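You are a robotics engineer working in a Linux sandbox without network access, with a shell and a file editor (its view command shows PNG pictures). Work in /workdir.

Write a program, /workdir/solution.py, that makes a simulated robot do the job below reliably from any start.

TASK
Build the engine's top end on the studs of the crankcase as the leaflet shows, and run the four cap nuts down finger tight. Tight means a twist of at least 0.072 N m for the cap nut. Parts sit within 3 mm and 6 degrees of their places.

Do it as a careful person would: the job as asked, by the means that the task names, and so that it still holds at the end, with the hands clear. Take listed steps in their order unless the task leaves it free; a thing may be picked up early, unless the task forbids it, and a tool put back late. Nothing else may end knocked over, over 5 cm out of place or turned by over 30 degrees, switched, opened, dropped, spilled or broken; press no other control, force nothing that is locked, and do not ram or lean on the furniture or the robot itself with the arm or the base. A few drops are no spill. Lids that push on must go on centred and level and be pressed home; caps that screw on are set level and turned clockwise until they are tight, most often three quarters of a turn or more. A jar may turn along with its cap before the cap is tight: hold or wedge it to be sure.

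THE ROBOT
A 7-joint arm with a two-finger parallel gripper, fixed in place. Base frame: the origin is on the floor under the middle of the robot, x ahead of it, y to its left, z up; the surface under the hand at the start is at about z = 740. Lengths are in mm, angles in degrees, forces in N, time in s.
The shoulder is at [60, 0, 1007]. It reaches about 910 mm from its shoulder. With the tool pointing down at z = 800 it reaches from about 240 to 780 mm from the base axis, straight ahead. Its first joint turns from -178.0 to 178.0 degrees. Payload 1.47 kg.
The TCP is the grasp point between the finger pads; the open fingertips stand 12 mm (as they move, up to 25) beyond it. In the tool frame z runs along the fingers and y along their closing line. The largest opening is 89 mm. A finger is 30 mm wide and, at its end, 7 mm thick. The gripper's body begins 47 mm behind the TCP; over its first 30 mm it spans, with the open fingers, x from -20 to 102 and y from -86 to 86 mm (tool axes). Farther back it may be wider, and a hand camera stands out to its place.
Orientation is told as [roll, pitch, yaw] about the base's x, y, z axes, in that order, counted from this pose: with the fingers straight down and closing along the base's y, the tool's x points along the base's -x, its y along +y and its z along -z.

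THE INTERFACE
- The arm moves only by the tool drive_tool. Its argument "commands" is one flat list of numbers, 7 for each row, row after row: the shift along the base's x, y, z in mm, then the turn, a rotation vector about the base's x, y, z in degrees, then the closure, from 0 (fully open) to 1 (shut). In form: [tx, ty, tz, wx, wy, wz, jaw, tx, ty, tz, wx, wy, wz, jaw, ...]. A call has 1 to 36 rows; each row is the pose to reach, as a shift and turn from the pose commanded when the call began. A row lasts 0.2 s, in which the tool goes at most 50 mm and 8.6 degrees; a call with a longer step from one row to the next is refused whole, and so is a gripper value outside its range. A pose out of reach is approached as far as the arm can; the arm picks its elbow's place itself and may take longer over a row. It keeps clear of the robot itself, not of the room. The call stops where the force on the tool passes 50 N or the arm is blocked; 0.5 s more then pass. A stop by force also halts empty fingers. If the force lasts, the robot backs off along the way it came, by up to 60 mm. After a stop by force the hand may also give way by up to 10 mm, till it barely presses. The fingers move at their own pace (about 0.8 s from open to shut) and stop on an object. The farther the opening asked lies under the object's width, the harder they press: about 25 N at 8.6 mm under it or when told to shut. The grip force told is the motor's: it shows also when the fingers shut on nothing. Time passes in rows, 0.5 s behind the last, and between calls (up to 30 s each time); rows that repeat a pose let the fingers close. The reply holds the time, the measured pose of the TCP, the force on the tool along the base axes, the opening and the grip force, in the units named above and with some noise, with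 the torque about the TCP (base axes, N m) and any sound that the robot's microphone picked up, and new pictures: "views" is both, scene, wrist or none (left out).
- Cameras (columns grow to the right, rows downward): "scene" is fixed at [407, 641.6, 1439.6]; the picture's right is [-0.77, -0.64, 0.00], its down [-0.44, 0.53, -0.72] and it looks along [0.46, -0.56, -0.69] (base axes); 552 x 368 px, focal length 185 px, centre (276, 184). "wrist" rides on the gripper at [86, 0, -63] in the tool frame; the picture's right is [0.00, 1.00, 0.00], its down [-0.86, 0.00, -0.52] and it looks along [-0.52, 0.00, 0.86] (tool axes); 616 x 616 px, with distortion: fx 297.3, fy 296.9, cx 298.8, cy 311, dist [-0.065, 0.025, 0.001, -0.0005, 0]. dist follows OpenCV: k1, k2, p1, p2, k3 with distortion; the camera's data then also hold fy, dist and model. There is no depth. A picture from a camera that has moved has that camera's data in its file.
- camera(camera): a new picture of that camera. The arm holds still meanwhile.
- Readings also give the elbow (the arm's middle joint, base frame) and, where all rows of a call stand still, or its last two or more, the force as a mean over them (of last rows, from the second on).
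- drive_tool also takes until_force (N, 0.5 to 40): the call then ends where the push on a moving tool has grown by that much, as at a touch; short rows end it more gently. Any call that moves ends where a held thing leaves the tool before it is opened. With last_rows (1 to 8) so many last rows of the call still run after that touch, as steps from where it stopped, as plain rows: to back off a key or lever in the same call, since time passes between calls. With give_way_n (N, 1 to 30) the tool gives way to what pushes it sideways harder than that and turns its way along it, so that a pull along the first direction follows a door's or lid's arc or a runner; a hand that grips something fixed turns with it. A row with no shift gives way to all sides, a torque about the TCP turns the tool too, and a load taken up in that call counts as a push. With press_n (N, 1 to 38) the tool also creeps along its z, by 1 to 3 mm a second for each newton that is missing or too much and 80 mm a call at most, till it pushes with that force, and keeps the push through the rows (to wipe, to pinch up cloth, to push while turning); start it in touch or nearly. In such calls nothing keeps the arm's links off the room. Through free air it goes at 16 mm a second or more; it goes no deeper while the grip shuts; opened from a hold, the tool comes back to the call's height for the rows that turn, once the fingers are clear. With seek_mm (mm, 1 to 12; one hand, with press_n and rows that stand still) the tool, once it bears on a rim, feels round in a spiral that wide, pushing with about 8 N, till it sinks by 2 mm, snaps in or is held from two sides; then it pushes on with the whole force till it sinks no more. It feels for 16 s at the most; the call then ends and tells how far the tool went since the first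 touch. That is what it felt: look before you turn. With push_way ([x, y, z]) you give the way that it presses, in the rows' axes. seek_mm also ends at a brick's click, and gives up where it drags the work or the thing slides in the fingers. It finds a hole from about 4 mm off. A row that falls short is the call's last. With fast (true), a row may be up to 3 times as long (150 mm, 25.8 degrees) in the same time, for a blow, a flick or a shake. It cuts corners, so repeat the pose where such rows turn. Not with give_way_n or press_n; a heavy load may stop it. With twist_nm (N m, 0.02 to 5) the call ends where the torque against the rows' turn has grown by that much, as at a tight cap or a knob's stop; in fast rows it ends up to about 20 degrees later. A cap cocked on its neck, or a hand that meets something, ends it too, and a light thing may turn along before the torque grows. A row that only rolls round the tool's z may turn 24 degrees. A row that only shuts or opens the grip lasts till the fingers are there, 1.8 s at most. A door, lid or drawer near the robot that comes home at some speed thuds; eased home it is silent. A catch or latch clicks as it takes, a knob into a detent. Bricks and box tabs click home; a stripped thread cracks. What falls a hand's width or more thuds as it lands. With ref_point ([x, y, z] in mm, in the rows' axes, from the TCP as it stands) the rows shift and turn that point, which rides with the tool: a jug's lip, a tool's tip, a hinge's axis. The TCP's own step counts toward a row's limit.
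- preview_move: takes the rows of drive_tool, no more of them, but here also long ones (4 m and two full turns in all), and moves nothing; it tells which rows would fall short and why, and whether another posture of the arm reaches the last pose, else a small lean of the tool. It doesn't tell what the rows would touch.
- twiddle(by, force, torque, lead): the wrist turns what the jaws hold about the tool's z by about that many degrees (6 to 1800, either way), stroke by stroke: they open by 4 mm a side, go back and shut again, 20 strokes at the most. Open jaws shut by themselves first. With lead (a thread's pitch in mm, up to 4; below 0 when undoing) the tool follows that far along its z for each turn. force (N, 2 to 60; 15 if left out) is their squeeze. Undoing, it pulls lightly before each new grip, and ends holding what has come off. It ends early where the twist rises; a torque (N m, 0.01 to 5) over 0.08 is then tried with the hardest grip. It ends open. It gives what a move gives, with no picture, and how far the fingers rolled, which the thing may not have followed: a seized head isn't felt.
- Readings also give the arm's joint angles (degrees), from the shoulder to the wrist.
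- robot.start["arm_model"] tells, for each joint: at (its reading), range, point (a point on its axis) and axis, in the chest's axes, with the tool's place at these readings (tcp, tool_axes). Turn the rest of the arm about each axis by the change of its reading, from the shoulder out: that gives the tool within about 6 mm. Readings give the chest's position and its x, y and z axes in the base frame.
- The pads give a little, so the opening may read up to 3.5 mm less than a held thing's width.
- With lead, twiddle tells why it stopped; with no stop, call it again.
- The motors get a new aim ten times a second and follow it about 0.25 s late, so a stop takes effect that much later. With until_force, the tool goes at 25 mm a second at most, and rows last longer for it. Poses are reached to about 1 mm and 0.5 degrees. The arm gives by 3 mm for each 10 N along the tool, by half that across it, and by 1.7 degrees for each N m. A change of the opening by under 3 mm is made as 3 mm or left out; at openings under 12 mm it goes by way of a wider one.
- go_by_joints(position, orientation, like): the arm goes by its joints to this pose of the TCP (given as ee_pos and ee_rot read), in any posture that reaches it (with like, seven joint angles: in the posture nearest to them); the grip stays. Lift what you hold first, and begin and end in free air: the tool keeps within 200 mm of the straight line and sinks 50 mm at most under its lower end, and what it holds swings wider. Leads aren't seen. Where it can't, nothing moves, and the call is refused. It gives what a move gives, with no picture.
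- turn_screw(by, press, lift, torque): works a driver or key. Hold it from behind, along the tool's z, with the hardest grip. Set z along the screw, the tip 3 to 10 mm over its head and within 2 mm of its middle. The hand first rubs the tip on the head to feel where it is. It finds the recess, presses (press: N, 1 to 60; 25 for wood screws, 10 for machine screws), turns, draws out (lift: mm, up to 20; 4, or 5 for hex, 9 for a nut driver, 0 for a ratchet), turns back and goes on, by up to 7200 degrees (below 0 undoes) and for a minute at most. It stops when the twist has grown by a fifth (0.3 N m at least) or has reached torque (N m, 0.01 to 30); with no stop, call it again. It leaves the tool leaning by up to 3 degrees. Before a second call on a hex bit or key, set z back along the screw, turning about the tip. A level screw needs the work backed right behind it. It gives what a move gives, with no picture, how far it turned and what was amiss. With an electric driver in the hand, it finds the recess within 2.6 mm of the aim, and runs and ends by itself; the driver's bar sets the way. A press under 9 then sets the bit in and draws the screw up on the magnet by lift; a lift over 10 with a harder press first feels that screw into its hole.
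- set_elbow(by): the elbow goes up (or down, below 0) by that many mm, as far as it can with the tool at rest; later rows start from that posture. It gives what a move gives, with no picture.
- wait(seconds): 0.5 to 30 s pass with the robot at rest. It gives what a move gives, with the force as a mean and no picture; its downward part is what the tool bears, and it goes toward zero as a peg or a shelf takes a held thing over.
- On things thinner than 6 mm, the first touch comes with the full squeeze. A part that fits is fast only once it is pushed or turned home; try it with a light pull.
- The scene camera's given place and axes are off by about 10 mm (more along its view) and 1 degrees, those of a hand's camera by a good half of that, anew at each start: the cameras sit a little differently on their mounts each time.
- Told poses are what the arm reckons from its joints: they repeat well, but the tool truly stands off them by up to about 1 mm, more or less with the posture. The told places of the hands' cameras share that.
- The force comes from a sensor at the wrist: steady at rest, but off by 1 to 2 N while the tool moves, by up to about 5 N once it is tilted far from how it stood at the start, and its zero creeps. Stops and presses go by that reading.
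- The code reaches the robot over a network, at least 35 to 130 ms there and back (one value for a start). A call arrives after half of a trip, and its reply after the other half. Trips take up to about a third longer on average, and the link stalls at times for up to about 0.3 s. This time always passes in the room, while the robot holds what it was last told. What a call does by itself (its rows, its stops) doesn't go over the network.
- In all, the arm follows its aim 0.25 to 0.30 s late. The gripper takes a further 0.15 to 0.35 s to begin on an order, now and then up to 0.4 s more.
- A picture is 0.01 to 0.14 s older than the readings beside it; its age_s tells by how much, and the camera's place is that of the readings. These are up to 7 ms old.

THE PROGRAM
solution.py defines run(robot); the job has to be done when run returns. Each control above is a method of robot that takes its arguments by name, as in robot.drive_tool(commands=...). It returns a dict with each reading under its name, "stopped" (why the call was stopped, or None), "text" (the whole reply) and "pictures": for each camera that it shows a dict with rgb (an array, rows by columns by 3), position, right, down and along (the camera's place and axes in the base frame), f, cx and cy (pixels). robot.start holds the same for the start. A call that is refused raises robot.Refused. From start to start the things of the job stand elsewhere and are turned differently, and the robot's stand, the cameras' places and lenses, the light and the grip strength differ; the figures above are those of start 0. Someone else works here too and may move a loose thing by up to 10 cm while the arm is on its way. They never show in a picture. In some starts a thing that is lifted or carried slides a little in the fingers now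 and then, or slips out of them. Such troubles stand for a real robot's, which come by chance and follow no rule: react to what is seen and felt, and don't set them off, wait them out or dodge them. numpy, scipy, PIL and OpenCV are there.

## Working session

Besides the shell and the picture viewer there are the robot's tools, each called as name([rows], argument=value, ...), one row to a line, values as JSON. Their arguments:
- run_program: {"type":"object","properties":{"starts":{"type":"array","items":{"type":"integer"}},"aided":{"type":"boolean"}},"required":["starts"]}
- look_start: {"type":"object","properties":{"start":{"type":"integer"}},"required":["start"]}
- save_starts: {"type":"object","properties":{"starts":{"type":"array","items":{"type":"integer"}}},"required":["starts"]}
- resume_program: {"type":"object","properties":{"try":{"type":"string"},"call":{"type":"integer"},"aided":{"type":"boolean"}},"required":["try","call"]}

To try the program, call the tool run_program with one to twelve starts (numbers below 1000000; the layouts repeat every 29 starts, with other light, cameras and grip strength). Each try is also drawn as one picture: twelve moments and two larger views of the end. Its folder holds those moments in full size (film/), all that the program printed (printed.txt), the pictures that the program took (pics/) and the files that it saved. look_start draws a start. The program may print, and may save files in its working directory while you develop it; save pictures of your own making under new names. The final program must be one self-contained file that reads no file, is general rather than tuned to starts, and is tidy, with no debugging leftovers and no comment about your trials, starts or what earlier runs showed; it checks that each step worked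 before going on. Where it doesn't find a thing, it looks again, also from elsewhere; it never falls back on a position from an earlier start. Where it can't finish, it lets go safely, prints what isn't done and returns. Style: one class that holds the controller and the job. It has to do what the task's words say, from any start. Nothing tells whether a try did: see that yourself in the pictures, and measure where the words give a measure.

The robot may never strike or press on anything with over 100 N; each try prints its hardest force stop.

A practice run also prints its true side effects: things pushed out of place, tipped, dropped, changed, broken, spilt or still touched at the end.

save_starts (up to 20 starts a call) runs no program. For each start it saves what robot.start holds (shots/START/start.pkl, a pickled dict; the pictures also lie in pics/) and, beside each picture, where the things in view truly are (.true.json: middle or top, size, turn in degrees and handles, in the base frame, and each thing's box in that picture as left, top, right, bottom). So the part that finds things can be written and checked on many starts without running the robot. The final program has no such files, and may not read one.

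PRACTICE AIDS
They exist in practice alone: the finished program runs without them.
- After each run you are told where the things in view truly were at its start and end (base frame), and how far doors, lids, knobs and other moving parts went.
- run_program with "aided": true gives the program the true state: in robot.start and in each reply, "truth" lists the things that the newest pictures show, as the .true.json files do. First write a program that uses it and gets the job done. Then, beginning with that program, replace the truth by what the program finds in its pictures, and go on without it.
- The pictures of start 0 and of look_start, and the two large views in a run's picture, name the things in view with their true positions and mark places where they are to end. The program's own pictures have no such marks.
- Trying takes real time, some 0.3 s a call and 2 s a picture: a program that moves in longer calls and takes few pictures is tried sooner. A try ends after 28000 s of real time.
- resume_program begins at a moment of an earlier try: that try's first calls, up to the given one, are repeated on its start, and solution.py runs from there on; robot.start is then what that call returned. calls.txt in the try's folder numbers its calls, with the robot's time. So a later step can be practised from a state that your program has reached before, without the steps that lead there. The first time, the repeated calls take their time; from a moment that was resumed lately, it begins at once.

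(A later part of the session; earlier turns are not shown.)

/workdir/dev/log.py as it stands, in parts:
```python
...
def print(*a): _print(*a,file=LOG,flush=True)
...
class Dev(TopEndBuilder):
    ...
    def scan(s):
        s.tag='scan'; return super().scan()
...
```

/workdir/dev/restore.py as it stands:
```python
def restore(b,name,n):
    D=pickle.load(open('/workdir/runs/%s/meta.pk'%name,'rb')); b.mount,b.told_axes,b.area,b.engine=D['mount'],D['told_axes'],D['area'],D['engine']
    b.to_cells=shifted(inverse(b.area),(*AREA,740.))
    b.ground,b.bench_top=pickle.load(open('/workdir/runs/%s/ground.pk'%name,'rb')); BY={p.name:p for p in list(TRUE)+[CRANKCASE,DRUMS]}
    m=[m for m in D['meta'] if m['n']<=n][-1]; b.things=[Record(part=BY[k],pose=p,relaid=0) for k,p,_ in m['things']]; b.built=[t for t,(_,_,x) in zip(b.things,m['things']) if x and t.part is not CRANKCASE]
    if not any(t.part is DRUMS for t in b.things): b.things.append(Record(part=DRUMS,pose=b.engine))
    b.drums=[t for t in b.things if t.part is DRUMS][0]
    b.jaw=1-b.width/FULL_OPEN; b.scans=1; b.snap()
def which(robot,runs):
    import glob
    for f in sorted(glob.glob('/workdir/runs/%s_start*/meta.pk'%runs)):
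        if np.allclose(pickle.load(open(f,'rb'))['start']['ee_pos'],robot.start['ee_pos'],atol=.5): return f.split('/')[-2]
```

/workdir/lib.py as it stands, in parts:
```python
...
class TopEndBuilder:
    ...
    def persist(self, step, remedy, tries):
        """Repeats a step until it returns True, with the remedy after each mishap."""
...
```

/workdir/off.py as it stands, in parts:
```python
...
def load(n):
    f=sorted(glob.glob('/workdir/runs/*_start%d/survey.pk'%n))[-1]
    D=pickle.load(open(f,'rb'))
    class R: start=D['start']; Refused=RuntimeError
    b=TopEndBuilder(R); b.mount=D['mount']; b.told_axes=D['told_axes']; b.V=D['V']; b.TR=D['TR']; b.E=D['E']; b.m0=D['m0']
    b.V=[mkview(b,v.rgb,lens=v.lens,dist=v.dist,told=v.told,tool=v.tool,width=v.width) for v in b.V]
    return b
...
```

```bash
cd /workdir; cat src/65_dragging.py src/70_handling.py src/80_job.py
```

```text
    # ------------------------------------------------------------------ drawing a thing out of a tight place

    def touches(self, chart, thing):
        """Costs and poses of the shut hand with its fingertips on a thing's top; the cheapest first."""
        top = np.r_[self.middle(thing.part, thing.pose)[:2], carry(thing.pose, bulk(thing.part))[:, 2].max()]
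        tops = carry(thing.pose, TOUCH_SPOTS[thing.part]) if thing.part in TOUCH_SPOTS else [top]
        options = []
        for side, lean, roll in itertools.product(range(0, 360, 15), (0, 10, -10, 20, -20, -30, -45), range(-24, 25, 8)):
            rotation = attitude(side, lean, roll)
            for top, spot in itertools.product(tops, itertools.product((-13, 0, 13), (-5, 0, 5))):
                lowest = rotation[2, :2] @ spot + np.abs(rotation[2, :2]) @ (13, 5) < 0.1
                if lowest or thing.part in (DOWEL, NUT) and np.hypot(lean, roll) < 25:
                    tool = pose(top, rotation) @ pose(-np.r_[spot, tip_reach(0)])
                    if self.leeway(chart, tool, 0, 0) > 1:
                        tight = CRAMPED[self.room(chart, tool, [0])]
                        options.append((np.hypot(lean, roll) / 8 + np.linalg.norm(spot) / 15 + tight, tool))
        return sorted(options, key=first)

    def slides(self, thing):
        """The shifts that are open to a thing; first those that end in the open and within easy reach."""
        relief, middle = self.relief([thing]), self.middle(thing.part, thing.pose)
        cloud = carry(thing.pose, bulk(thing.part))
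        foot, core = cloud[:, 2].min(), middle + 0.6 * (cloud - middle)
        room = cv2.distanceTransform(np.uint8(relief < foot + 18), cv2.DIST_L2, 5)
        options = []
        for way in range(0, 360, 10):
            for length in range(3, 41 if thing.part.profile is not None else 91, 3):
                shift = length * bearing(way)
                under = self.lookup(relief, core + shift)
                if under.max() > foot + 3.5 or not self.lookup(self.bench_top, core + 1.3 * shift).all():
                    break
                far = max(np.linalg.norm((middle + shift - self.shoulder)[:2]) - 650, 0)
                cost = far / 3 + length / 10 + 4 * (under.min() < foot - 4) - min(self.lookup(room, core + shift).min(), 40)
                options.append((cost, shift))
        return [shift for _, shift in sorted(options, key=first)]

    def dragging(self, thing):
        """The hand's pose and the shift for a drag; if possible one after which the thing can be taken."""
        chart, plans = self.chart([thing]), []
        usable = (touch for touch in self.touches(chart, thing) if self.reachable(chart, touch[1], 0))
        touches = list(itertools.islice(usable, 60))
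        for shift in self.slides(thing):
            if any(np.linalg.norm(shift - other) < 0.35 * np.linalg.norm(shift) for _, other in plans):
                continue
            for _, tool in sorted(touches, key=lambda touch: touch[0] + 8 * abs(touch[1][:3, 2] @ unit(shift))):
                if all(self.leeway(chart, shifted(tool, part * shift), 0, 0) > 0 for part in (0.33, 0.67, 1)) \
                        and self.reachable(chart, shifted(tool, shift), 0):
                    plans.append((tool, shift))
                    if self.choose(Record(part=thing.part, pose=shifted(thing.pose, shift), relaid=0), None, [thing]):
                        return plans[-1]
                    break
            if len(plans) > 5:
                break
        if not plans:
            raise Mishap(f"the {thing.part.name} can't be got at")
        return plans[0]

    def drag(self, thing):
        """Draws a thing along with the shut fingertips pressed lightly on its top."""
        if thing.part.tint or self.on_engine(thing):
            raise Mishap(f"the {thing.part.name} can't be got at")
        tool, shift = self.dragging(thing)
        self.set_width(0)
        self.lower_by_steps(self.approach(shifted(tool, 6 * UP)))
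        if self.sink(tool[2, 3] - 3, 1.5, 2) or self.tool[2, 3] > tool[2, 3] + 4:
            raise Mishap(f"the fingertips do not find the top of the {thing.part.name}")
        count, start = int(np.linalg.norm(shift) / 3) + 1, self.tool
        self.rub(np.outer(np.r_[0, 0, 0:count + 1] / count, np.r_[shift, 0, 0, 0]), DRAG_PRESS.get(thing.part, 5))
        thing.pose = shifted(thing.pose, (self.tool[:3, 3] - start[:3, 3]) * (1, 1, 0))
        self.rise()
        self.locate(thing)

    def rub(self, rows, press, **options):
        """Runs through rows with the fingertips pressed down."""
        self.drive(rows, press_n=press, push_way=[0, 0, -1], **options)
        self.aim = self.tool

    def pressing(self, thing, seat):
        """The best pose of the hand with a corner of each fingertip on the long sides of a gasket on its seat."""
        chart, options = self.chart([thing]), []
        for side, lean, x in itertools.product((0, 180), range(-55, 56, 5), range(-16, 17, 4)):
            tool = self.pinch(carry(seat, (x, 0, 0.5)), seat[:3, :3] @ attitude(side, lean), (15 * np.sign(lean), 0),
                              PRESSING_WIDTH, PRESSING_WIDTH, 0).tool
            if all(self.leeway(chart, shifted(tool, along * seat[:3, 0]), PRESSING_WIDTH, 0) > 0 for along in (-3, 0, 3)):
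                options.append((abs(x) / 8 + abs(lean) / 15 + 2 * sum(gap(tool, old)[0] < 5 for old in self.failed), tool))
        for _, tool in sorted(options, key=first):
            if self.reachable(chart, tool, PRESSING_WIDTH):
                return tool
        raise Mishap(f"the {thing.part.name} can't be got at")

    def rub_in(self, thing, seat):
        """Works a gasket that has stuck down over the dowels, with the fingertips going round in small circles."""
        tool = self.pressing(thing, seat)
        self.failed.append(tool)
        self.set_width(PRESSING_WIDTH)
        above = shifted(tool, (carry(thing.pose, bulk(thing.part))[:, 2].max() - seat[2, 3] + 5) * UP)
        self.lower_by_steps(self.approach(above))
        phase = np.linspace(0, 6 * np.pi, 34)
        for radius in (1.2, 1.8, 2.2):
            self.sink(tool[2, 3] - 1.5, 1.5, 3)
            if self.tool[2, 3] < tool[2, 3] + 0.7:
                break
            rows = np.zeros((len(phase), 6))
            rows[:, [0, 1, 5]] = radius * np.sin(phase / 6)[:, None] ** 0.5 * np.sin(np.outer(phase, (1, 1, 1.4)) + (0, 1.57, 0))
            self.rub(rows, 4, ref_point=((seat[:3, 3] - tool[:3, 3]) * (1, 1, 0)).tolist())
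        self.rise()

    # ------------------------------------------------------------------ handling

    def grip(self, thing, grasp):
        name = thing.part.name
        self.set_width(grasp.opening)
        path = self.approach(grasp.start)
        self.failed.append(grasp.tool)
        self.lower_by_steps(path)
        if not self.on_engine(thing):
            self.confirm(thing)
        if self.close_in(grasp.tool) > 2.5:
            raise Mishap(f"something is in the fingers' way to the {name}")
        self.set_width(grasp.squeeze)
        least = max(grasp.hold - 5, 0.7 * grasp.hold, grasp.squeeze + 1.2)
        if not least < self.width < grasp.hold + 7:
            self.set_width(grasp.opening)
            raise Mishap(f"the fingers did not get the {name}")
        self.things.remove(thing)
        self.held = Record(thing=thing, grip=grasp.grip, least=least, widths=grasp.widths)

    def take(self, thing, grasp):
        self.grip(thing, grasp)
        if not (self.glide(grasp.start, 5, until_force=20) and self.rise()):
            self.let_go(self.tool @ grasp.grip)
            raise Mishap(f"the {thing.part.name} does not come free")
        self.failed.pop()

    def let_go(self, frame):
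        """Opens the fingers and leaves the thing, which is taken to be at that pose."""
        held, self.held = self.held, None
        self.set_width(held.widths[1])
        held.thing.pose = frame
        self.things.append(held.thing)
        self.rise()

    def inspect(self):
        """Measures how the held thing sits in the fingers; of a slim one, too little shows."""
        held, part = self.held, self.held.thing.part
        if part.profile is not None and self.width < 40:
            return
        view, fits = self.snap(), []
        for start in [np.zeros(3)] + [6 * bearing(angle)[[0, 2, 1]] for angle in range(0, 360, 60)]:
            frame, share = self.fit_part([view], part, self.tool @ shifted(held.grip, start), (3, 1, 3, 3, 5, 4),
                                         (10, 6, 4, 2, 2), self.tool)
            fits.append((share - 0.06 * start.any(), inverse(self.tool) @ frame))
        share, grip = max(fits, key=first)
        if share > 0.45 and (part in CASTINGS or gap(grip, held.grip)[0] > 2.5):
            held.grip = grip

    def put_down(self):
        """Sets the held thing down at a free place."""
        held, thing = self.held, self.held.thing
        plan = self.parking(self.chart(), thing.part, self.sites(thing), held.grip, held.widths)
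        if plan is None:
            raise Mishap(f"there is no place to set the {thing.part.name} down")
        self.lower_by_steps(self.approach(plan.tool)[:-1])
        if self.close_in(plan.tool) > 12:
            raise Mishap(f"the place for the {thing.part.name} is not free")
        thing.relaid += 1
        self.let_go(plan.rest)

    def put_on(self, seat):
        """Brings the held part down the studs; False if it sits in the fingers so that this can't be done."""
        held = self.held
        part, chart = held.thing.part, self.chart()
        for measured in (False, True):
            plan = self.seating(chart, part, seat, held.grip, held.widths)
            if plan is None:
                return False
            goal = plan.target @ inverse(held.grip)
            self.travel(shifted(goal, (plan.entry + HOVER) * UP))
            if not measured:
                self.inspect()
        self.settle(shifted(goal, (plan.entry + 8) * UP), 10)
        if part is NUT:
            self.start_nut(shifted(goal, plan.entry * UP))
            self.run_down(goal[2, 3])
        else:
            self.lower(goal[2, 3] + max(plan.fall + 10, plan.entry - 20), goal[2, 3] + plan.fall)
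        self.let_go(seat)
        return True

    def sink(self, height, pace, force=5):
        """Takes the tool straight down to a height; False if it meets something first."""
        way = height - self.aim[2, 3]
        return way > -0.2 or self.glide(shifted(self.aim, way * UP), pace, until_force=force)

    def lower(self, entered, height):
        """Takes the held part onto the studs, feeling for the way in if it bears on their tips, and down them."""
        for _ in range(3):
            if self.sink(entered, 2):
                break
            self.feel()
        if self.tool[2, 3] > entered + 2:
            raise Mishap(f"the {self.held.thing.part.name} does not go onto the studs")
        if any(self.sink(height + 10, 5) for _ in range(3)):
            self.sink(height, 1.5)

    def feel(self):
        self.pause(3, press_n=9, seek_mm=3, push_way=[0, 0, -1])
        self.aim = self.tool
        self.check_hold()

    def start_nut(self, entry):
        """Sets the held nut on its stud's tip."""
        self.glide(shifted(entry, -3.5 * UP), 1, until_force=4)
        if self.tool[2, 3] > entry[2, 3] - 1.2:
            self.feel()
        off = self.tool[:3, 3] - entry[:3, 3]
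        if off[2] > -1.2 or np.hypot(*off[:2]) > 2.5:
            raise Mishap("the cap nut does not find its stud")

    def turn_nut(self, by):
        """Turns the nut between the fingers; returns why that stopped, if it did."""
        axis = self.aim
        stopped = self.call("twiddle", by=by, force=15, torque=NUT_TWIST * (1 if by > 0 else 2),
                            lead=np.sign(by).item())["stopped"]
        self.aim, self.jaw = self.tool, 1 - self.width / FULL_OPEN if self.width > 17 else 1.0
        if not stopped:
            self.settle(shifted(axis, (self.tool[2, 3] - axis[2, 3]) * UP), 5)
        return stopped

    def run_down(self, height):
        """Turns the nut until it is tight, with the tool at about that height.

        A nut that binds high up is undone, and one that doesn't take is lifted off.
        """
        start = self.tool[2, 3]
        for _ in range(7):
            stopped = self.turn_nut(720)
            if self.tool[2, 3] < height - 4 or stopped and self.tool[2, 3] > height + 3.5:
                break
            if stopped and self.tight(stopped):
                return
        self.turn_nut(-min(1800, 360 * (start - self.tool[2, 3] + 1)))
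        self.set_width(0)
        self.check_hold()
        raise Mishap("the cap nut does not run down")

    def tighten(self, nut, seat):
        """Turns a nut that is on its stud until it is tight."""
        chart = self.chart([nut])
        grasps = [grasp for grasp in self.standing_grasps(nut) if grasp.cost == 0
                  and self.fit_in(chart, nut, grasp, False) and self.reachable(chart, grasp.tool, grasp.opening)]
        if not grasps:
            raise Mishap("a cap nut can't be got at")
        grasp = min(grasps, key=lambda grasp: grasp.cost + abs(self.solve(grasp.tool)[6]) / 200)
        self.grip(nut, grasp)
        self.failed.pop()
        self.run_down(grasp.tool[2, 3] + seat[2, 3] - nut.pose[2, 3])
        self.let_go(seat)

    @staticmethod
    def tight(stopped):
        twist = re.search(r"([\d.]+) N m", stopped)
        return "torque asked for" in stopped or bool(twist) and float(twist[1]) > 0.8 * NUT_TWIST

    # ------------------------------------------------------------------ the job

    def loose(self):
        return [thing for thing in self.things if thing not in self.built and thing.part not in FIXTURES]

    def select(self, part, seat):
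        """The thing of a kind that is easiest to bring to a seat; first of all one that is on the engine."""
        things = [thing for thing in self.loose() if thing.part is part]
        if not things:
            raise Mishap(f"no {part.name} is in sight")

        def trouble(thing):
            grasp = self.choose(thing, seat)
            return not self.on_engine(thing), grasp.cost - 3 * thing.relaid if grasp else np.inf

        return min(things, key=trouble) if len(things) > 1 else things[0]

    def riders(self, thing):
        """The loose things that lie on a gasket."""
        def rides(other):
            cloud = carry(inverse(thing.pose) @ other.pose, bulk(other.part))
            over = (np.abs(cloud[:, 0] + 12.4) < 53) & (np.abs(cloud[:, 1]) < 39)
            return other.part.profile is not None and over.any() and cloud[:, 2].mean() > -1

        return [other for other in self.loose() if thing.part.tint and rides(other)]

    def hindrance(self, thing, seat, spared):
        """The loose thing that keeps the hand from another, if there is one."""
        near = sorted((other for other in self.loose() if other not in spared and gap(thing.pose, other.pose)[0] < 200),
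                      key=lambda other: gap(thing.pose, other.pose)[0])
        if near and self.choose(thing, seat, near):
            return next(other for count, other in enumerate(near, 1) if self.choose(thing, seat, near[:count]))
        return None

    def move(self, thing, seat=None, spared=()):
        """One move toward bringing a thing onto a seat or, with none, to a free place. True if it was put on the seat."""
        if not self.on_engine(thing):
            self.locate(thing)
        riders, spared = self.riders(thing), (thing, *spared)
        if not riders and (grasp := self.choose(thing, seat)):
            self.take(thing, grasp)
            if grasp.seats and self.put_on(seat):
                return True
            self.put_down()
        elif other := riders[0] if riders else self.hindrance(thing, seat, spared):
            self.move(other, None, spared)
        else:
            self.drag(thing)
        return False

    def shut_in(self, thing):
        """Whether the stack will make a thing hard to get at by the time that it is needed."""
        turn = max(index for index, (part, _) in enumerate(STACK) if part is thing.part)
        stack = [Record(part=part, pose=self.engine @ seat) for part, seat in STACK[:turn] if part in CASTINGS]
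        if not stack or thing.relaid or gap(thing.pose, self.engine)[0] > 400:
            return False
        present, costs = self.things, []
        for standing in ([], stack):
            self.things = [other for other in present if other.part in FIXTURES] + standing
            grasp = self.choose(thing, None if thing.part.profile is not None else self.engine @ STACK[turn][1])
            costs.append(grasp.cost if grasp else np.inf)
        self.things = present
        return costs[1] >= costs[0] + 3

    def tidy(self):
        """Moves a thing that would be shut in; True if there is none."""
        thing = next(filter(self.shut_in, self.loose()), None)
        if thing:
            self.move(thing)
        return thing is None

    def missing(self, part):
        return sum(kind is part for kind, _ in STACK) - sum(thing.part is part for thing in self.things)

    def advance(self, part, seat):
        """Moves one thing: a part onto its seat, or what must be moved first. True once the part sits."""
        if self.missing(part) and not any(map(self.on_engine, self.loose())):
            if (frame := self.examine(part, seat)) is not None:
                self.things.append(Record(part=part, pose=frame, relaid=0))
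        thing = self.select(part, seat)
        if part is NUT and np.linalg.norm(thing.pose[:2, 3] - seat[:2, 3]) < 3 and self.on_engine(thing):
            self.tighten(thing, seat)
        elif self.sits(thing, seat):
            pass
        elif part.tint and self.on_engine(thing):
            self.rub_in(thing, seat)
        elif not self.move(thing, seat):
            return False
        frame = self.examine(part, seat)
        thing.pose = seat if frame is None else frame
        if not self.sits(thing, seat):
            print(f"the {part.name} has stuck over its seat; trying again")
            return False
        thing.pose = seat
        self.built.append(thing)
        return True

    def free_hand(self):
        if self.held and not self.glide(shifted(self.aim, 12 * UP), 3, until_force=20):
            self.let_go(self.tool @ self.held.grip)
        self.rise()
        if self.held:
            self.put_down()

    def recover(self):
        """Gets the hand free and empty, and looks everything over again."""
        try:
            self.free_hand()
        finally:
            self.take_stock(self.scan())

    def persist(self, step, remedy, tries):
        """Repeats a step until it returns True, with the remedy after each mishap."""
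        upset = None
        for _ in range(tries):
            try:
                if upset:
                    remedy()
                upset = None
                if step():
                    return
            except Mishap as mishap:
                upset = mishap
                print(f"{mishap}; trying again")
        raise Mishap(str(upset or "the part does not come to sit"))

    def install(self, part, seat):
        self.persist(lambda: self.advance(part, seat), self.recover, 14)

    def recheck_nuts(self):
        """Goes over the nuts once more, as each may have been eased by those that came after it."""
        for nut in self.built[-4:]:
            seat = nut.pose
            self.persist(lambda: self.tighten(nut, seat) or True, self.free_hand, 3)

    def work(self):
        try:
            self.persist(self.survey, lambda: None, 3)
            try:
                self.persist(self.tidy, self.recover, 10)
            except Mishap:
                self.recover()
            for part, seat in STACK:
                self.install(part, self.engine @ seat)
            self.recheck_nuts()
            print("The top end is built and its four cap nuts are tight.")
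        except Mishap as mishap:
            left = ", ".join(part.name for part, _ in STACK[len(self.built):])
            print(f"Stopped: {mishap}. Not fitted: {left}.")
            if self.engine is not None:
                with contextlib.suppress(Mishap):
                    self.free_hand()


def run(robot):
    cv2.setNumThreads(1)
    TopEndBuilder(robot).work()
```

```bash
cd /workdir; cat dev/log.py dev/restore.py dev/x.py mk.sh last.sh lg.sh; cat off.py
```

```text
import pickle, time, traceback, json, os, sys
T0=time.time()
LOG=open("log.txt","w")
_print=print
np.set_printoptions(precision=1,suppress=True,linewidth=200)
def print(*a): _print(*a,file=LOG,flush=True)
class Spy:
    def __init__(s,robot): s.r=robot; s.start=robot.start; s.Refused=robot.Refused; s.n=0; s.calls=open('moves.txt','w')
    def __getattr__(s,name):
        f=getattr(s.r,name)
        def g(**k):
            s.n+=1; r=f(**k); o={a:b for a,b in k.items() if a!='commands'}
            _print(s.n,name,len(k.get('commands',[]))//7,o,'t',r.get('t'),r.get('ee_pos'),r.get('ee_rot'),'F',r.get('mean force',r.get('wrist_force')),'w',r.get('gripper_width'),r.get('gripper_force'),'q',r.get('joint angles'),file=s.calls,flush=True)
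            snd=[(a,b) for a,b in r.items() if 'sound' in a and b]
            if r.get('stopped') or snd or 'seek_mm' in k or name=='twiddle':
                extra={a:b for a,b in r.items() if a not in ('t','ee_pos','ee_rot','wrist_force','ft_torque','gripper_width','gripper_force','joint angles','elbow','text','pictures','truth','stopped','mean force') and not a.startswith('chest')}
                print('      #%d %s z%.1f F%s w%.1f'%(s.n,name[:5],r['ee_pos'][2],r['wrist_force'],r['gripper_width']),str(r.get('stopped'))[:150],extra or '')
                _print(r['text'],file=s.calls,flush=True)
            return r
        return g
TRUE={BASE_GASKET:('base gasket',12.4),FIRE_GASKET:('fire ring gasket',12.4),COVER_GASKET:('cover gasket',12.4),BARREL:('new cylinder barrel',7.9),HEAD:('new cylinder head',7.9),COVER:('finned cam cover',12.4),DOWEL:('hollow dowel',0),NUT:('cap nut',0),CAMSHAFT:('new camshaft',0),BLOCK:('dowel block',0),RACK:('gasket rest',0)}
class Dev(TopEndBuilder):
    tag=''
    def __init__(s,robot):
        s.meta=[]; s.truth=[]
        super().__init__(Spy(robot))
    def say(s,*a): print('%4.0f'%s.reply['t'],*a)
    def snap(s):
        v=super().snap(); s.truth=s.reply.get('truth') or []; v.n=s.robot.n
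        s.meta.append(dict(n=s.robot.n,tag=s.tag,told=v.told,tool=v.tool,width=v.width,lens=v.lens,dist=v.dist,truth=s.truth,joints=s.joints,
             held=s.held and (s.held.thing.part.name,s.held.grip),things=[(t.part.name,t.pose,t in s.built) for t in s.things],info=getattr(s,'info',None)))
        s.dump(); return v
    def dump(s):
        pickle.dump(dict(meta=s.meta,mount=s.mount,told_axes=s.told_axes,area=s.area,engine=s.engine,start={k:v for k,v in s.robot.start.items() if k!='pictures'}),open('meta.pk','wb'))
    def err(s,part,F):
        if part not in TRUE: return ''
        name,off=TRUE[part]; c=s.middle(part,F) if part.profile is not None else carry(F,(-off,0,-part.height/2))
        T=[t for t in s.truth if t['name']==name]
        if not T: return ''
        t=min(T,key=lambda t:np.linalg.norm(c-t['centre']))
        return 'true-est %s tilt %s/%.0f'%(s.engine[:3,:3].T@(t['centre']-c),t.get('tilt'),angle_between(F[:3,2],UP))+(' yaw %.1f'%wrap(t['yaw']-heading(F[:3,0] if part.profile is None else F[:3,2])) if part not in(DOWEL,NUT) else '')
    def where(s,t): return '%s %s r%.0f'%(t.part.name,np.round(carry(inverse(s.area),t.pose[:3,3])).astype(int).tolist(),np.linalg.norm((t.pose[:3,3]-s.shoulder)[:2]))
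    def survey(s):
        s.tag='survey'; super().survey(); s.say('engine',s.engine[:3,3],round(heading(s.engine[:3,0]),2)); return True
    def calibrate(s,V):
        n=super().calibrate(V); s.say('cal',n); return n
    def take_stock(s,V):
        super().take_stock(V); s.say('stock',' '.join('%s%.2f'%(t.part.name[0]+t.part.name[-1],t.score) for t in s.things if t not in s.built and hasattr(t,'score')))
        pickle.dump((s.ground,s.bench_top),open('ground.pk','wb'))
    def scan(s):
        s.tag='scan'; return super().scan()
    def locate(s,t):
        s.tag='locate'; s.info=(t.part.name,t.pose); old=t.pose; super().locate(t); s.say('  locate',s.where(t),'moved %.1f'%gap(old,t.pose)[0],s.err(t.part,t.pose))
    def take(s,t,g):
        s.tag='confirm'; s.info=(t.part.name,t.pose)
        s.say('  take',t.part.name,'lean %.0f roll %.0f open %.0f cost %.1f'%(-np.degrees(np.arcsin(g.tool[2,0])),np.degrees(np.arcsin(g.tool[2,1])),g.opening,g.cost),'seat' if g.seats else 'PARK','TUCKED' if abs(g.start[2,3]-g.tool[2,3]-25)>.01 else '')
        super().take(t,g); s.say('  held w%.1f'%s.width)
    def weigh(s,V,p,g,r):
        t=super().weigh(V,p,g,r)
        if s.tag=='confirm': s.say('  confirm %.2f'%t.score,s.middle(p,t.pose)-s.middle(p,g),s.err(p,g))
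        return t
    def find_fitted(s,V,p,seat):
        sc,F=super().find_fitted(V,p,seat); s.say('  fitted %.2f'%sc,s.engine[:3,:3].T@(s.middle(p,F)-s.middle(p,seat)),'tilt %.1f'%angle_between(F[:3,2],seat[:3,2])); return sc,F
    def dragging(s,t):
        T,d=super().dragging(t); s.say('  DRAG',s.where(t),d,T[2,:2]); return T,d
    def shut_in(s,t):
        r=super().shut_in(t)
        if r: s.say('shut in',s.where(t))
        return r
    def swing(s,g,q):
        r=super().swing(g,q)
        if not r: s.say('  swing refused')
        return r
    def inspect(s):
        s.tag='inspect'; g=s.held.grip; p=s.held.thing.part
        if p.profile is not None and s.width<40: s.snap()
        super().inspect(); h=s.held.grip
        s.say('  inspect',h[:3,3]-g[:3,3],turn_of(h@inverse(g)),s.err(p,s.tool@h))
    def lower(s,e,h):
        super().lower(e,h); s.say('  lowered to %+.1f'%(s.tool[2,3]-h),s.force)
    def put_down(s):
        t=s.held.thing; super().put_down(); s.say('  parked',s.where(t))
    def examine(s,p,seat):
        s.tag='sits'; s.info=(p.name,seat); r=super().examine(p,seat); s.say('  examined',None if r is None else s.sits(Record(part=p,pose=r),seat),s.err(p,seat)); return r
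    def rub(s,rows,press,**k):
        z=s.tool[2,3]; super().rub(rows,press,**k); s.say('  rubbed z %.1f -> %.1f'%(z,s.tool[2,3]),s.force)
    def pressing(s,t,seat):
        T=super().pressing(t,seat); s.say('  pressing z %.1f lean %.0f'%(T[2,3],-np.degrees(np.arcsin(T[2,0])))); return T
    def run_down(s,h):
        super().run_down(h); s.say('  tight at %+.1f'%(s.tool[2,3]-h))
    def recheck_nuts(s):
        s.say('== recheck #%d'%s.robot.n); super().recheck_nuts()
    def install(s,p,seat):
        s.say('==',p.name,'#%d'%s.robot.n,'real %.0f'%(time.time()-T0)); super().install(p,seat)
def run(robot):
    t0=time.time(); cv2.setNumThreads(1)
    try: Dev(robot).work()
    except Exception: print(traceback.format_exc())
    print('real',round(time.time()-t0),'cpu',round(time.process_time()),'MB',__import__('resource').getrusage(0).ru_maxrss//1024)

def restore(b,name,n):
    D=pickle.load(open('/workdir/runs/%s/meta.pk'%name,'rb')); b.mount,b.told_axes,b.area,b.engine=D['mount'],D['told_axes'],D['area'],D['engine']
    b.to_cells=shifted(inverse(b.area),(*AREA,740.))
    b.ground,b.bench_top=pickle.load(open('/workdir/runs/%s/ground.pk'%name,'rb')); BY={p.name:p for p in list(TRUE)+[CRANKCASE,DRUMS]}
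    m=[m for m in D['meta'] if m['n']<=n][-1]; b.things=[Record(part=BY[k],pose=p,relaid=0) for k,p,_ in m['things']]; b.built=[t for t,(_,_,x) in zip(b.things,m['things']) if x and t.part is not CRANKCASE]
    if not any(t.part is DRUMS for t in b.things): b.things.append(Record(part=DRUMS,pose=b.engine))
    b.drums=[t for t in b.things if t.part is DRUMS][0]
    b.jaw=1-b.width/FULL_OPEN; b.scans=1; b.snap()
def which(robot,runs):
    import glob
    for f in sorted(glob.glob('/workdir/runs/%s_start*/meta.pk'%runs)):
        if np.allclose(pickle.load(open(f,'rb'))['start']['ee_pos'],robot.start['ee_pos'],atol=.5): return f.split('/')[-2]
def run(robot):
    cv2.setNumThreads(1); b=Dev(robot); name=which(robot,'033'); print(name)
    try:
        restore(b,name,46)
        b.set_width(0)
        for x,y in ((76,60),(-88,-60)):
            T=b.engine@pose((x+np.sign(x)*13,y+np.sign(y)*5,-86+tip_reach(0)+6),attitude(0 if x>0 else 180,0))
            T=b.engine@pose((x+np.sign(x)*2,y+np.sign(y)*2,-86+6),attitude(0 if x>0 else 180,20))@pose((15,0,-tip_reach(0)))
            T=b.engine@pose((x+np.sign(x)*2,y+np.sign(y)*4,-86+6),attitude(45*np.sign(y) if x>0 else 180-45*np.sign(y),-20 if 0 else 25))@pose((-15,0,-tip_reach(0)))
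            if b.leeway(b.chart(),T,0,0)<0 or not b.reachable(b.chart(),T,0):
                T=b.engine@pose((x,y,-86+6),attitude(heading((np.sign(x),np.sign(y))),5))@pose((13,0,-tip_reach(0)))
            print(b.leeway(b.chart(),T,0,0),b.reachable(b.chart(),T,0))
            if b.leeway(b.chart(),T,0,0)>0 and b.reachable(b.chart(),T,0):
                b.lower_by_steps(b.approach(T)); b.sink(T[2,3]-16,1,2.5); print('bolt: sank',T[2,3]-b.tool[2,3],'model',b.leeway(b.chart(),T,0,0)+.5); b.rise()
    except Exception: print(traceback.format_exc())
#!/bin/bash
cd /workdir; cat src/[0-9]*.py > lib.py; cp lib.py solution.py
for f in "$@"; do cat dev/$f >> solution.py; done
python3 -m py_compile solution.py
#!/bin/bash
r=$(ls /workdir/runs | tail -1 | cut -d_ -f1)
for d in /workdir/runs/${r}_*; do echo "#### $(basename $d)"; /workdir/lg.sh $d/log.txt | cut -c1-${1:-130}; done
#!/bin/bash
sed -e 's/stopped in row [0-9]*: //; s/the force on the tool changed by as much as was asked/TOUCH/; s/; the commanded pose.*\(, '"'"'the tool went\)/\1/; s/; the commanded pose.*//; s/{"joints allow[^]]*\], //; s/the tool went since the first touch/went/; s/true-est/e/; s/ q \[.*//' "$@" | grep -v "None {'fingers rolled': 720" | cut -c1-150
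import pickle,glob,sys,time,importlib
from lib import *
import lib
def _setarea(s,k,v):
    object.__setattr__(s,k,v)
    if k=='area' and v is not None: object.__setattr__(s,'to_cells',shifted(inverse(v),(*AREA,740.)))
TopEndBuilder.__setattr__=_setarea
def mkview(b,rgb,**k):
    v=b.develop(b.expose(rgb,**k)); v.rgb=rgb; return v
np.set_printoptions(precision=2,suppress=True,linewidth=200)
from mont import mont
def load(n):
    f=sorted(glob.glob('/workdir/runs/*_start%d/survey.pk'%n))[-1]
    D=pickle.load(open(f,'rb'))
    class R: start=D['start']; Refused=RuntimeError
    b=TopEndBuilder(R); b.mount=D['mount']; b.told_axes=D['told_axes']; b.V=D['V']; b.TR=D['TR']; b.E=D['E']; b.m0=D['m0']
    b.V=[mkview(b,v.rgb,lens=v.lens,dist=v.dist,told=v.told,tool=v.tool,width=v.width) for v in b.V]
    return b
def have(): return sorted({int(f.split('start')[1].split('/')[0]) for f in glob.glob('/workdir/runs/*/survey.pk')})
def save(name,rgb): cv2.imwrite('/workdir/v/'+name+'.png',np.ascontiguousarray(rgb[:,:,::-1]))
def tile(ims,cols):
    ims=list(ims)
    h=max(i.shape[0] for i in ims); w=max(i.shape[1] for i in ims)
    ims=[np.pad(i,((0,h-i.shape[0]),(0,w-i.shape[1]),(0,0))) for i in ims]
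    while len(ims)%cols: ims.append(np.zeros_like(ims[0]))
    return np.vstack([np.hstack(ims[k:k+cols]) for k in range(0,len(ims),cols)])
def oldview(b,f):
    D=pickle.load(open(f,'rb')); p=D['pic']
    told=Rotation.from_matrix(np.array([p['right'],p['down'],p['along']]).T).as_matrix()
    tool=pose(D['ee_pos'],Rotation.from_euler('xyz',D['ee_rot'],degrees=True).as_matrix()@TOOL_DOWN)
    lens=np.array([[p['f'],0,p['cx']],[0,p['fy'],p['cy']],[0,0,1]])
    return b.develop(Record(rgb=np.ascontiguousarray(p['rgb']),lens=lens,dist=np.array(p['dist'],float),told=pose(tool[:3,3],told),tool=tool,width=D['width']))
def rect(b,v,F,hx,hy,step=.2,grid=10):
    P=b.lattice(F,hx,hy,step); im=b.sample(v.rgb,b.project(v,P),cv2.INTER_CUBIC).copy()
    if grid:
        for x in np.arange(-(hx//grid)*grid,hx,grid):
            for y in np.arange(-(hy//grid)*grid,hy,grid): cv2.circle(im,(int(round((x+hx)/step)),int(round((y+hy)/step))),2 if x or y else 4,(0,255,255),-1)
    return im[::-1]
def draw(b,v,P,im=None,col=(255,0,255),sc=1):
    im=cv2.resize(v.rgb,None,fx=sc,fy=sc,interpolation=cv2.INTER_CUBIC) if im is None else im
    for p in b.project(v,P):
        cv2.circle(im,tuple(np.round(((p+.5)*sc-.5)*16).astype(int).tolist()),12,col,-1,cv2.LINE_AA,4)
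    return im
NAMES={'base gasket':(BASE_GASKET,12.4),'fire ring gasket':(FIRE_GASKET,12.4),'cover gasket':(COVER_GASKET,12.4),'new cylinder barrel':(BARREL,7.9),'new cylinder head':(HEAD,7.9),'finned cam cover':(COVER,12.4)}
def truepose(t):
    return flat(*t['centre'][:2],t['foot_top_z'][1],t['yaw'])@pose((NAMES[t['name']][1],0,0))
class Plot:
    def __init__(s,x0,x1,y0,y1,w=500,h=400,g=.2):
        s.r=(x0,x1,y0,y1); s.im=np.full((h,w,3),255,np.uint8); s.w,s.h=w,h
        for x in np.arange(np.ceil(x0/g)*g,x1,g): a=s.p(x,y0); cv2.line(s.im,(a[0],0),(a[0],h),(220,)*3); cv2.putText(s.im,'%.1f'%x,(a[0],h-3),0,.35,(0,0,0))
        for y in np.arange(np.ceil(y0/g)*g,y1,g): a=s.p(x0,y); cv2.line(s.im,(0,a[1]),(w,a[1]),(220,)*3); cv2.putText(s.im,'%.1f'%y,(0,a[1]),0,.35,(0,0,0))
    def p(s,x,y): x0,x1,y0,y1=s.r; return int((x-x0)/(x1-x0)*s.w),int((y1-y)/(y1-y0)*s.h)
    def dots(s,X,Y,c):
        for x,y in zip(X,Y): cv2.circle(s.im,s.p(x,y),1,c,-1)
PARTS={'base gasket':BASE_GASKET,'fire ring gasket':FIRE_GASKET,'cover gasket':COVER_GASKET,'new cylinder barrel':BARREL,'new cylinder head':HEAD,'finned cam cover':COVER,'hollow dowel':DOWEL,'cap nut':NUT,'new camshaft':CAMSHAFT,'dowel block':BLOCK,'gasket rest':RACK}
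def truecentre(b,t):
    if t.part.profile is not None: return b.middle(t.part,t.pose)
    off={BARREL.name:7.9,HEAD.name:7.9,BLOCK.name:0,RACK.name:0}.get(t.part.name,12.4)
    return carry(t.pose,(-off,0,-t.part.height/2))
def compare(b,t,TR):
    c=truecentre(b,t); T=[q for q in TR if PARTS.get(q['name']) is t.part]
    if not T: return None,None
    q=min(T,key=lambda q:np.linalg.norm(q['centre']-c)); return c-q['centre'],q
BY={p.name:p for p in list(PARTS.values())+[CRANKCASE,DRUMS]}
def run(name):
    d=sorted(glob.glob('/workdir/runs/%s'%name))[-1]
    D=pickle.load(open(d+'/meta.pk','rb'))
    class R: start=D['start']; Refused=RuntimeError
    b=TopEndBuilder(R); b.mount,b.told_axes,b.area,b.engine=D['mount'],D['told_axes'],D['area'],D['engine']; b.M=D['meta']; b.dir=d
    for m,f in zip(b.M,sorted(glob.glob(d+'/pics/*_wrist.png'),key=lambda f:int(f.split('/')[-1].split('_')[0]))[1:]): m['file']=f
    b.ground,b.bench_top=pickle.load(open(d+'/ground.pk','rb'))
    return b
def getview(b,m):
    f=m['file']
    v=mkview(b,np.ascontiguousarray(cv2.imread(f)[:,:,::-1]),lens=m['lens'],dist=m['dist'],told=m['told'],tool=m['tool'],width=m['width']); v.n=m['n']; return v
def state(b,m):
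    b.things=[Record(part=BY[k],pose=p,relaid=0) for k,p,_ in m['things']]; b.built=[t for t,(_,_,x) in zip(b.things,m['things']) if x]
    b.built=[t for t in b.built if t.part is not CRANKCASE]
    if not any(t.part is DRUMS for t in b.things): b.things.append(Record(part=DRUMS,pose=b.engine))
    b.drums=[t for t in b.things if t.part is DRUMS][0]
    b.tool=b.aim=m['tool']; b.joints=m['joints']; b.width=m['width']
def crop(b,v,P,half=40,size=300):
    c=b.project(v,np.asarray(P,float)); st=v.lens[0,0]/carry(inverse(v.eye),P)[2]*2*half/size
    px=c+st*(np.moveaxis(np.mgrid[:size,:size][::-1],0,-1)-size/2)
    im=b.sample(v.rgb,px,cv2.INTER_CUBIC).copy()
    def dots(Q,col=(255,0,255)):
        for p in (b.project(v,Q)-c)/st+size/2: cv2.circle(im,tuple(np.round(p*16).astype(int).tolist()),10,col,-1,cv2.LINE_AA,4)
    return im,dots
```

```bash
cd /workdir; for n in 1 18 12; do echo "## $n"; ./lg.sh runs/033_start$n/log.txt | head -24; done; grep -n "DRAG" runs/033*/log.txt | cut -c1-160
```

```text
## 1
  89 cal 2917
  89 stock bk0.99 rk0.80 bl0.99 hd0.95 cr0.95 bt0.90 ft0.91 ct0.95 ct0.59 ct0.91 ct0.75 ct0.77 ct0.69 dl0.71 dl0.71 dl0.67 dl0.68
  89 engine [ 529.9 -149.7  840. ] -89.95
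  89 shut in cap nut [60, -49, 8] r470
 137   locate cap nut [60, -49, 8] r470 moved 0.2 e [ 0.5 -0.  -0.8] tilt 0/0
 137   DRAG cap nut [60, -49, 8] r470 [-38.4   6.8   0. ] [-0.2  0. ]
      #56 drive z786.6 F[0.0, 0.6, 0.7] w0.0 TOUCH
 161 shut in dowel [-49, -78, 0] r404
 186   locate dowel [-48, -78, 0] r404 moved 0.7 e [-0.4  1.2  0. ] tilt 0/1
 186   take dowel lean 12 roll 0 open 17 cost 14.3 PARK
 211   confirm 0.86 [0.5 0.2 0.1] e [-0.4  1.2  0. ] tilt 0/1
 220   held w10.0
 242   parked dowel [168, -28, 0] r545
 242 == dowel #104 real 407
 264   locate dowel [168, -27, 0] r546 moved 1.1 e [-0.4  0.  -0.3] tilt 0/0
 264   take dowel lean -40 roll 0 open 23 cost 4.5 seat
 284   confirm 0.85 [ 0.1 -0.7 -0.2] e [-0.4  0.  -0.3] tilt 0/0
 291   held w10.0
 296   inspect [0. 0. 0.] [0. 0. 0.] e [0.3 0.6 0.1] tilt 0/0
 305   lowered to -0.0 [0.3 0.3 0.8]
 323   fitted 0.57 [0. 0. 0.] tilt 0.0
 323   sits True e [0.3 0.1 0. ] tilt 2/0
 323 == dowel #142 real 471
 339   locate dowel [247, -30, 0] r593 moved 0.5 e [ 0.5  0.2 -0.3] tilt 0/1
## 18
  93 cal 2552
  93 stock bk0.99 rk0.75 bl0.95 hd0.99 cr0.94 bt0.90 ft0.84 ct0.95 ct0.68 ct0.92 ct0.91 ct0.84 ct0.81 dl0.76 dl0.73 dl0.76 dl0.64
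  93 engine [657.7  91.9 840. ] -44.94
  93 shut in dowel [-75, 51, 8] r605
 135   locate dowel [-75, 51, 8] r605 moved 0.6 e [0.5 0.4 0.1] tilt 0/1
 135   DRAG dowel [-75, 51, 8] r605 [-25.1  29.9   0. ] [ 0.  -0.4]
      #57 drive z787.8 F[0.9, -0.3, 0.2] w0.0 TOUCH
 161 == dowel #61 real 335
 184   locate dowel [220, -154, 0] r682 moved 0.6 e [-0.3 -0.   0.3] tilt 0/1
 184   take dowel lean -0 roll 0 open 23 cost 6.8 seat
 203   confirm 0.81 [ 0.3  0.3 -0.1] e [-0.3 -0.   0.3] tilt 0/1
 214   held w10.0
 222   inspect [0. 0. 0.] [0. 0. 0.] e [-0.2 -0.2 -0.6] tilt 1/0
 228   lowered to -0.6 [ 0.9 -0.1 -0.1]
 244   fitted 0.84 [0. 0. 0.] tilt 0.0
 244   sits True e [0.5 0.2 0. ] tilt 4/0
 244 == dowel #103 real 406
the dowel is not where it was seen; trying again
 329 stock bk0.95 rk0.68 bl0.97 hd0.98 cr0.94 bt0.88 ft0.89 ct0.94 ct0.68 ct0.90 ct0.85 ct0.80 ct0.75 dl0.71 dl0.67 dl0.42
 368   locate dowel [50, -213, 0] r505 moved 0.6 e [ 0.6  0.4 -0. ] tilt 0/1
 368   take dowel lean -40 roll 0 open 23 cost 4.5 seat
 385   confirm 0.81 [ 0.3 -0.  -0.1] e [ 0.6  0.4 -0. ] tilt 0/1
 394   held w10.0
 400   inspect [0. 0. 0.] [0. 0. 0.] e [ 1.  -0.   0.6] tilt 1/0
## 12
  92 cal 3444
  92 stock bk0.99 rk0.79 bl0.99 hd0.99 cr0.96 bt0.90 ft0.87 ct0.96 ct0.65 ct0.90 ct0.86 ct0.83 ct0.75 dl0.77 dl0.76 dl0.73 dl0.63
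  92 engine [622.4  57.2 840. ] -45.01
  92 shut in cover [147, 174, 25] r790
 142   locate cover [147, 174, 25] r789 moved 0.5 e [ 0.3  0.  -0.6] tilt 0/0 yaw 0.3
 142   DRAG cover [147, 174, 25] r789 [-84.6  30.8   0. ] [0.7 0. ]
      #61 drive z792.3 F[-0.9, -2.7, 1.6] w0.0 TOUCH
 172 == dowel #66 real 313
 203   locate dowel [-136, -50, 0] r450 moved 0.7 e [ 0.1  0.6 -0. ] tilt 0/0
 203   take dowel lean -0 roll 0 open 23 cost 6.0 seat
 219   confirm 0.76 [-0.1  0.8 -0.1] e [ 0.1  0.6 -0. ] tilt 0/0
 229   held w9.5
 236   inspect [0. 0. 0.] [0. 0. 0.] e [ 1.2 -0.   0.2] tilt 0/0
 242   lowered to -0.1 [-0.4 -0.4 -1. ]
 255   fitted 0.86 [0. 0. 1.] tilt 0.0
 255   sits True e [ 0.1 -0.5  0. ] tilt 1/0
 255 == dowel #107 real 382
 274   locate dowel [83, -78, 0] r559 moved 0.4 e [ 0.3 -0.2  0. ] tilt 0/1
 274   take dowel lean 36 roll 0 open 17 cost 8.1 seat
 288   confirm 0.80 [-0.1 -0.3  0. ] e [ 0.3 -0.2  0. ] tilt 0/1
 296   held w10.1
 309   inspect [0. 0. 0.] [0. 0. 0.] e [ 0.1 -0.  -0.2] tilt 1/0
 319   lowered to +0.1 [-0.7 -1.8  0.8]
 335   fitted 0.46 [ 0.  0. -1.] tilt 0.0
runs/033_start1/log.txt:6: 137   DRAG cap nut [60, -49, 8] r470 [-38.4   6.8   0. ] [-0.2  0. ]
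runs/033_start1/log.txt:187:2208   DRAG cap nut [58, -56, 16] r463 [-33.8 -19.5   0. ] [-0.2  0. ]
runs/033_start1/log.txt:191:2303   DRAG cap nut [57, -55, 16] r463 [-33.8 -19.5   0. ] [-0.2  0. ]
runs/033_start1/log.txt:197:2477   DRAG cap nut [58, -55, 16] r464 [-36.6 -13.3   0. ] [-0.2  0. ]
runs/033_start1/log.txt:201:2577   DRAG cap nut [58, -57, 20] r462 [-12.3 -33.8   0. ] [-0.2  0. ]
runs/033_start1/log.txt:207:2735   DRAG cap nut [57, -55, 16] r463 [-33.8 -19.5   0. ] [-0.2  0. ]
runs/033_start1/log.txt:213:2907   DRAG cap nut [58, -55, 16] r463 [-33.8 -19.5   0. ] [-0.2  0. ]
runs/033_start1/log.txt:221:3125   DRAG cap nut [57, -55, 16] r463 [-33.8 -19.5   0. ] [-0.2  0. ]
runs/033_start1/log.txt:225:3226   DRAG cap nut [57, -55, 16] r463 [-33.8 -19.5   0. ] [-0.2  0. ]
runs/033_start1/log.txt:229:3320   DRAG cap nut [57, -55, 16] r463 [-33.8 -19.5   0. ] [-0.2  0. ]
runs/033_start12/log.txt:6: 142   DRAG cover [147, 174, 25] r789 [-84.6  30.8   0. ] [0.7 0. ]
runs/033_start18/log.txt:6: 135   DRAG dowel [-75, 51, 8] r605 [-25.1  29.9   0. ] [ 0.  -0.4]
runs/033_start18/log.txt:80:1296   DRAG camshaft [80, -97, 14] r595 [ 26. -15.   0.] [0. 0.]
```

```bash
cd /workdir; cat > dev/x.py <<'EOF'
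def run(robot):
    cv2.setNumThreads(1); b=Dev(robot); name=which(robot,'033'); print(name)
    try:
        restore(b,name,46)
        if len(b.things)<10:
            D=pickle.load(open('/workdir/runs/%s/meta.pk'%name,'rb'))
            restore(b,name,[m['n'] for m in D['meta'] if len(m['things'])>10][0])
        b.persist(b.tidy,b.recover,5)
        b.scan()
    except Exception: print(traceback.format_exc())
EOF
./mk.sh log.py restore.py x.py
```

```text
(no output)
```

run_program(starts=[1,18,12], aided=true)

```text
start 1: the program ran to its end; ended at 203 s after 101 calls; force stops 0; side effects: none; picture: runs/035_start1/film.png
truly, at the start (base frame, mm): new cylinder barrel middle [359.0, -423.0, 778.0], turned -6.0 degrees; new cylinder head middle [636.0, -393.0, 766.0], turned -122.0 degrees; finned cam cover middle [668.0, -108.0, 752.0], turned 49.0 degrees; base gasket middle [389.0, 115.0, 753.0], turned -91.0 degrees; fire ring gasket middle [501.0, 114.0, 753.0], turned -91.0 degrees; cover gasket middle [613.0, 112.0, 753.0], turned -91.0 degrees; hollow dowel middle [677.0, -7.0, 748.0], turned -45.0 degrees; hollow dowel middle [451.0, -104.0, 748.0], turned -145.0 degrees; hollow dowel middle [498.0, -400.0, 748.0], turned -20.0 degrees; hollow dowel middle [560.0, -299.0, 748.0], turned 106.0 degrees; new camshaft middle [475.0, -462.0, 755.0], turned -130.0 degrees; cap nut middle [479.0, -214.0, 756.0], turned 78.0 degrees; cap nut middle [606.0, 136.0, 748.0], turned -157.0 degrees; cap nut middle [625.0, -269.0, 748.0], turned 177.0 degrees; cap nut middle [391.0, 193.0, 748.0], turned -8.0 degrees; dowel block middle [380.0, -143.0, 749.0], turned -90.0 degrees
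truly, at the end (base frame, mm): new cylinder barrel middle [359.0, -423.0, 778.0], turned -6.0 degrees; new cylinder head middle [636.0, -393.0, 766.0], turned -122.0 degrees; finned cam cover middle [668.0, -108.0, 752.0], turned 49.0 degrees; hollow dowel middle [677.0, -7.0, 748.0], turned -45.0 degrees; hollow dowel middle [498.0, -400.0, 748.0], turned -20.0 degrees; new camshaft middle [475.0, -462.0, 755.0], turned -130.0 degrees; cap nut middle [500.0, -325.0, 748.0], turned 28.0 degrees; cap nut middle [625.0, -269.0, 748.0], turned 177.0 degrees; spark plug box middle [415.0, -575.0, 750.0], turned -6.0 degrees; piston ring box middle [530.0, -575.0, 748.0], turned -86.0 degrees; dowel block middle [380.0, -143.0, 749.0], turned -90.0 degrees; chain link box middle [625.0, -575.0, 748.0], turned -96.0 degrees; brown mailer left inner wall middle [453.0, -678.0, 741.0], turned to 0.0 degrees (shut 90.0, open 0.0); brown mailer left wall top middle [453.0, -712.0, 741.0], turned to 0.0 degrees (shut 90.0, open 0.0)
truly, parts that move: brown mailer left inner wall turns from 90 (shut) to 0 (open) degrees: 0 at the start, 0 to 0 on the way, 0 at the end; brown mailer left wall top turns from 90 (shut) to 0 (open) degrees: 0 at the start, 0 to 0 on the way, 0 at the end

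start 18: the program ran to its end; ended at 64 s after 22 calls; force stops 0; side effects: none; picture: runs/035_start18/film.png
truly, at the start (base frame, mm): new cylinder barrel middle [771.0, -242.0, 778.0], turned -47.0 degrees; new cylinder head middle [840.0, -68.0, 766.0], turned -2.0 degrees; finned cam cover middle [767.0, 188.0, 752.0], turned -27.0 degrees; base gasket middle [360.0, 151.0, 753.0], turned -46.0 degrees; fire ring gasket middle [440.0, 229.0, 753.0], turned -46.0 degrees; cover gasket middle [521.0, 307.0, 753.0], turned -46.0 degrees; hollow dowel middle [555.0, -103.0, 748.0], turned -179.0 degrees; hollow dowel middle [506.0, -43.0, 748.0], turned -100.0 degrees; hollow dowel middle [720.0, -172.0, 748.0], turned -128.0 degrees; new camshaft middle [654.0, -37.0, 755.0], turned -48.0 degrees; cap nut middle [545.0, 197.0, 748.0], turned 130.0 degrees; cap nut middle [437.0, 162.0, 748.0], turned -77.0 degrees; cap nut middle [418.0, 274.0, 762.0], turned 168.0 degrees; cap nut middle [665.0, -155.0, 748.0], turned -118.0 degrees
truly, at the end (base frame, mm): new cylinder barrel middle [771.0, -242.0, 778.0], turned -47.0 degrees; new cylinder head middle [840.0, -68.0, 766.0], turned -2.0 degrees; finned cam cover middle [767.0, 188.0, 752.0], turned -27.0 degrees; base gasket middle [360.0, 151.0, 753.0], turned -46.0 degrees; fire ring gasket middle [440.0, 229.0, 753.0], turned -46.0 degrees; cover gasket middle [521.0, 307.0, 753.0], turned -46.0 degrees; hollow dowel middle [555.0, -103.0, 748.0], turned -179.0 degrees; hollow dowel middle [506.0, -43.0, 748.0], turned -100.0 degrees; hollow dowel middle [720.0, -172.0, 748.0], turned -128.0 degrees; new camshaft middle [654.0, -37.0, 755.0], turned -48.0 degrees;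 cap nut middle [545.0, 197.0, 748.0], turned 130.0 degrees; cap nut middle [437.0, 162.0, 748.0], turned -77.0 degrees; cap nut middle [418.0, 274.0, 762.0], turned 168.0 degrees; cap nut middle [665.0, -155.0, 748.0], turned -118.0 degrees; spark plug box middle [877.0, -290.0, 750.0], turned 39.0 degrees; piston ring box middle [958.0, -209.0, 748.0], turned -41.0 degrees

start 12: the program ran to its end; ended at 140 s after 53 calls; force stops 0; side effects: none; picture: runs/035_start12/film.png
truly, at the start (base frame, mm): new cylinder barrel middle [734.0, -267.0, 778.0], turned 53.0 degrees; new cylinder head middle [796.0, -115.0, 766.0], turned 94.0 degrees; finned cam cover middle [855.0, 58.0, 752.0], turned 132.0 degrees; base gasket middle [362.0, 146.0, 753.0], turned -44.0 degrees; fire ring gasket middle [441.0, 226.0, 753.0], turned -44.0 degrees; cover gasket middle [519.0, 306.0, 753.0], turned -44.0 degrees; hollow dowel middle [617.0, -54.0, 748.0], turned -128.0 degrees; hollow dowel middle [294.0, 89.0, 748.0], turned 140.0 degrees; hollow dowel middle [492.0, 128.0, 748.0], turned 102.0 degrees; new camshaft middle [645.0, -177.0, 755.0], turned -47.0 degrees; cap nut middle [494.0, 318.0, 746.0], turned -163.0 degrees; cap nut middle [679.0, 165.0, 748.0], turned 63.0 degrees; cap nut middle [559.0, -179.0, 748.0], turned -27.0 degrees; cap nut middle [614.0, -112.0, 760.0], turned -107.0 degrees; gasket rest middle [441.0, 225.0, 746.0], turned -44.0 degrees
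truly, at the end (base frame, mm): new cylinder barrel middle [734.0, -267.0, 778.0], turned 53.0 degrees; new cylinder head middle [796.0, -115.0, 766.0], turned 94.0 degrees; finned cam cover middle [825.0, 66.0, 752.0], turned 133.0 degrees; base gasket middle [362.0, 146.0, 753.0], turned -44.0 degrees; fire ring gasket middle [441.0, 226.0, 753.0], turned -44.0 degrees; cover gasket middle [519.0, 306.0, 753.0], turned -44.0 degrees; hollow dowel middle [294.0, 89.0, 748.0], turned 140.0 degrees; new camshaft middle [645.0, -177.0, 755.0], turned -47.0 degrees; cap nut middle [494.0, 318.0, 746.0], turned -163.0 degrees; cap nut middle [559.0, -179.0, 748.0], turned -27.0 degrees; cap nut middle [614.0, -112.0, 760.0], turned -107.0 degrees; spark plug box middle [841.0, -325.0, 750.0], turned 39.0 degrees; dowel block middle [511.0, -45.0, 749.0], turned -45.0 degrees; piston ring box middle [923.0, -244.0, 748.0], turned -41.0 degrees; chain link box middle [990.0, -177.0, 748.0], turned -51.0 degrees; brown mailer left inner wall middle [941.0, -372.0, 741.0], turned to 0.0 degrees (shut 90.0, open 0.0)
truly, parts that move: brown mailer left inner wall turns from 90 (shut) to 0 (open) degrees: 0 at the start, 0 to 0 on the way, 0 at the end; brown mailer left wall top turns from 90 (shut) to 0 (open) degrees: 0 at the start, 0 to 0 on the way, 0 at the end
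```

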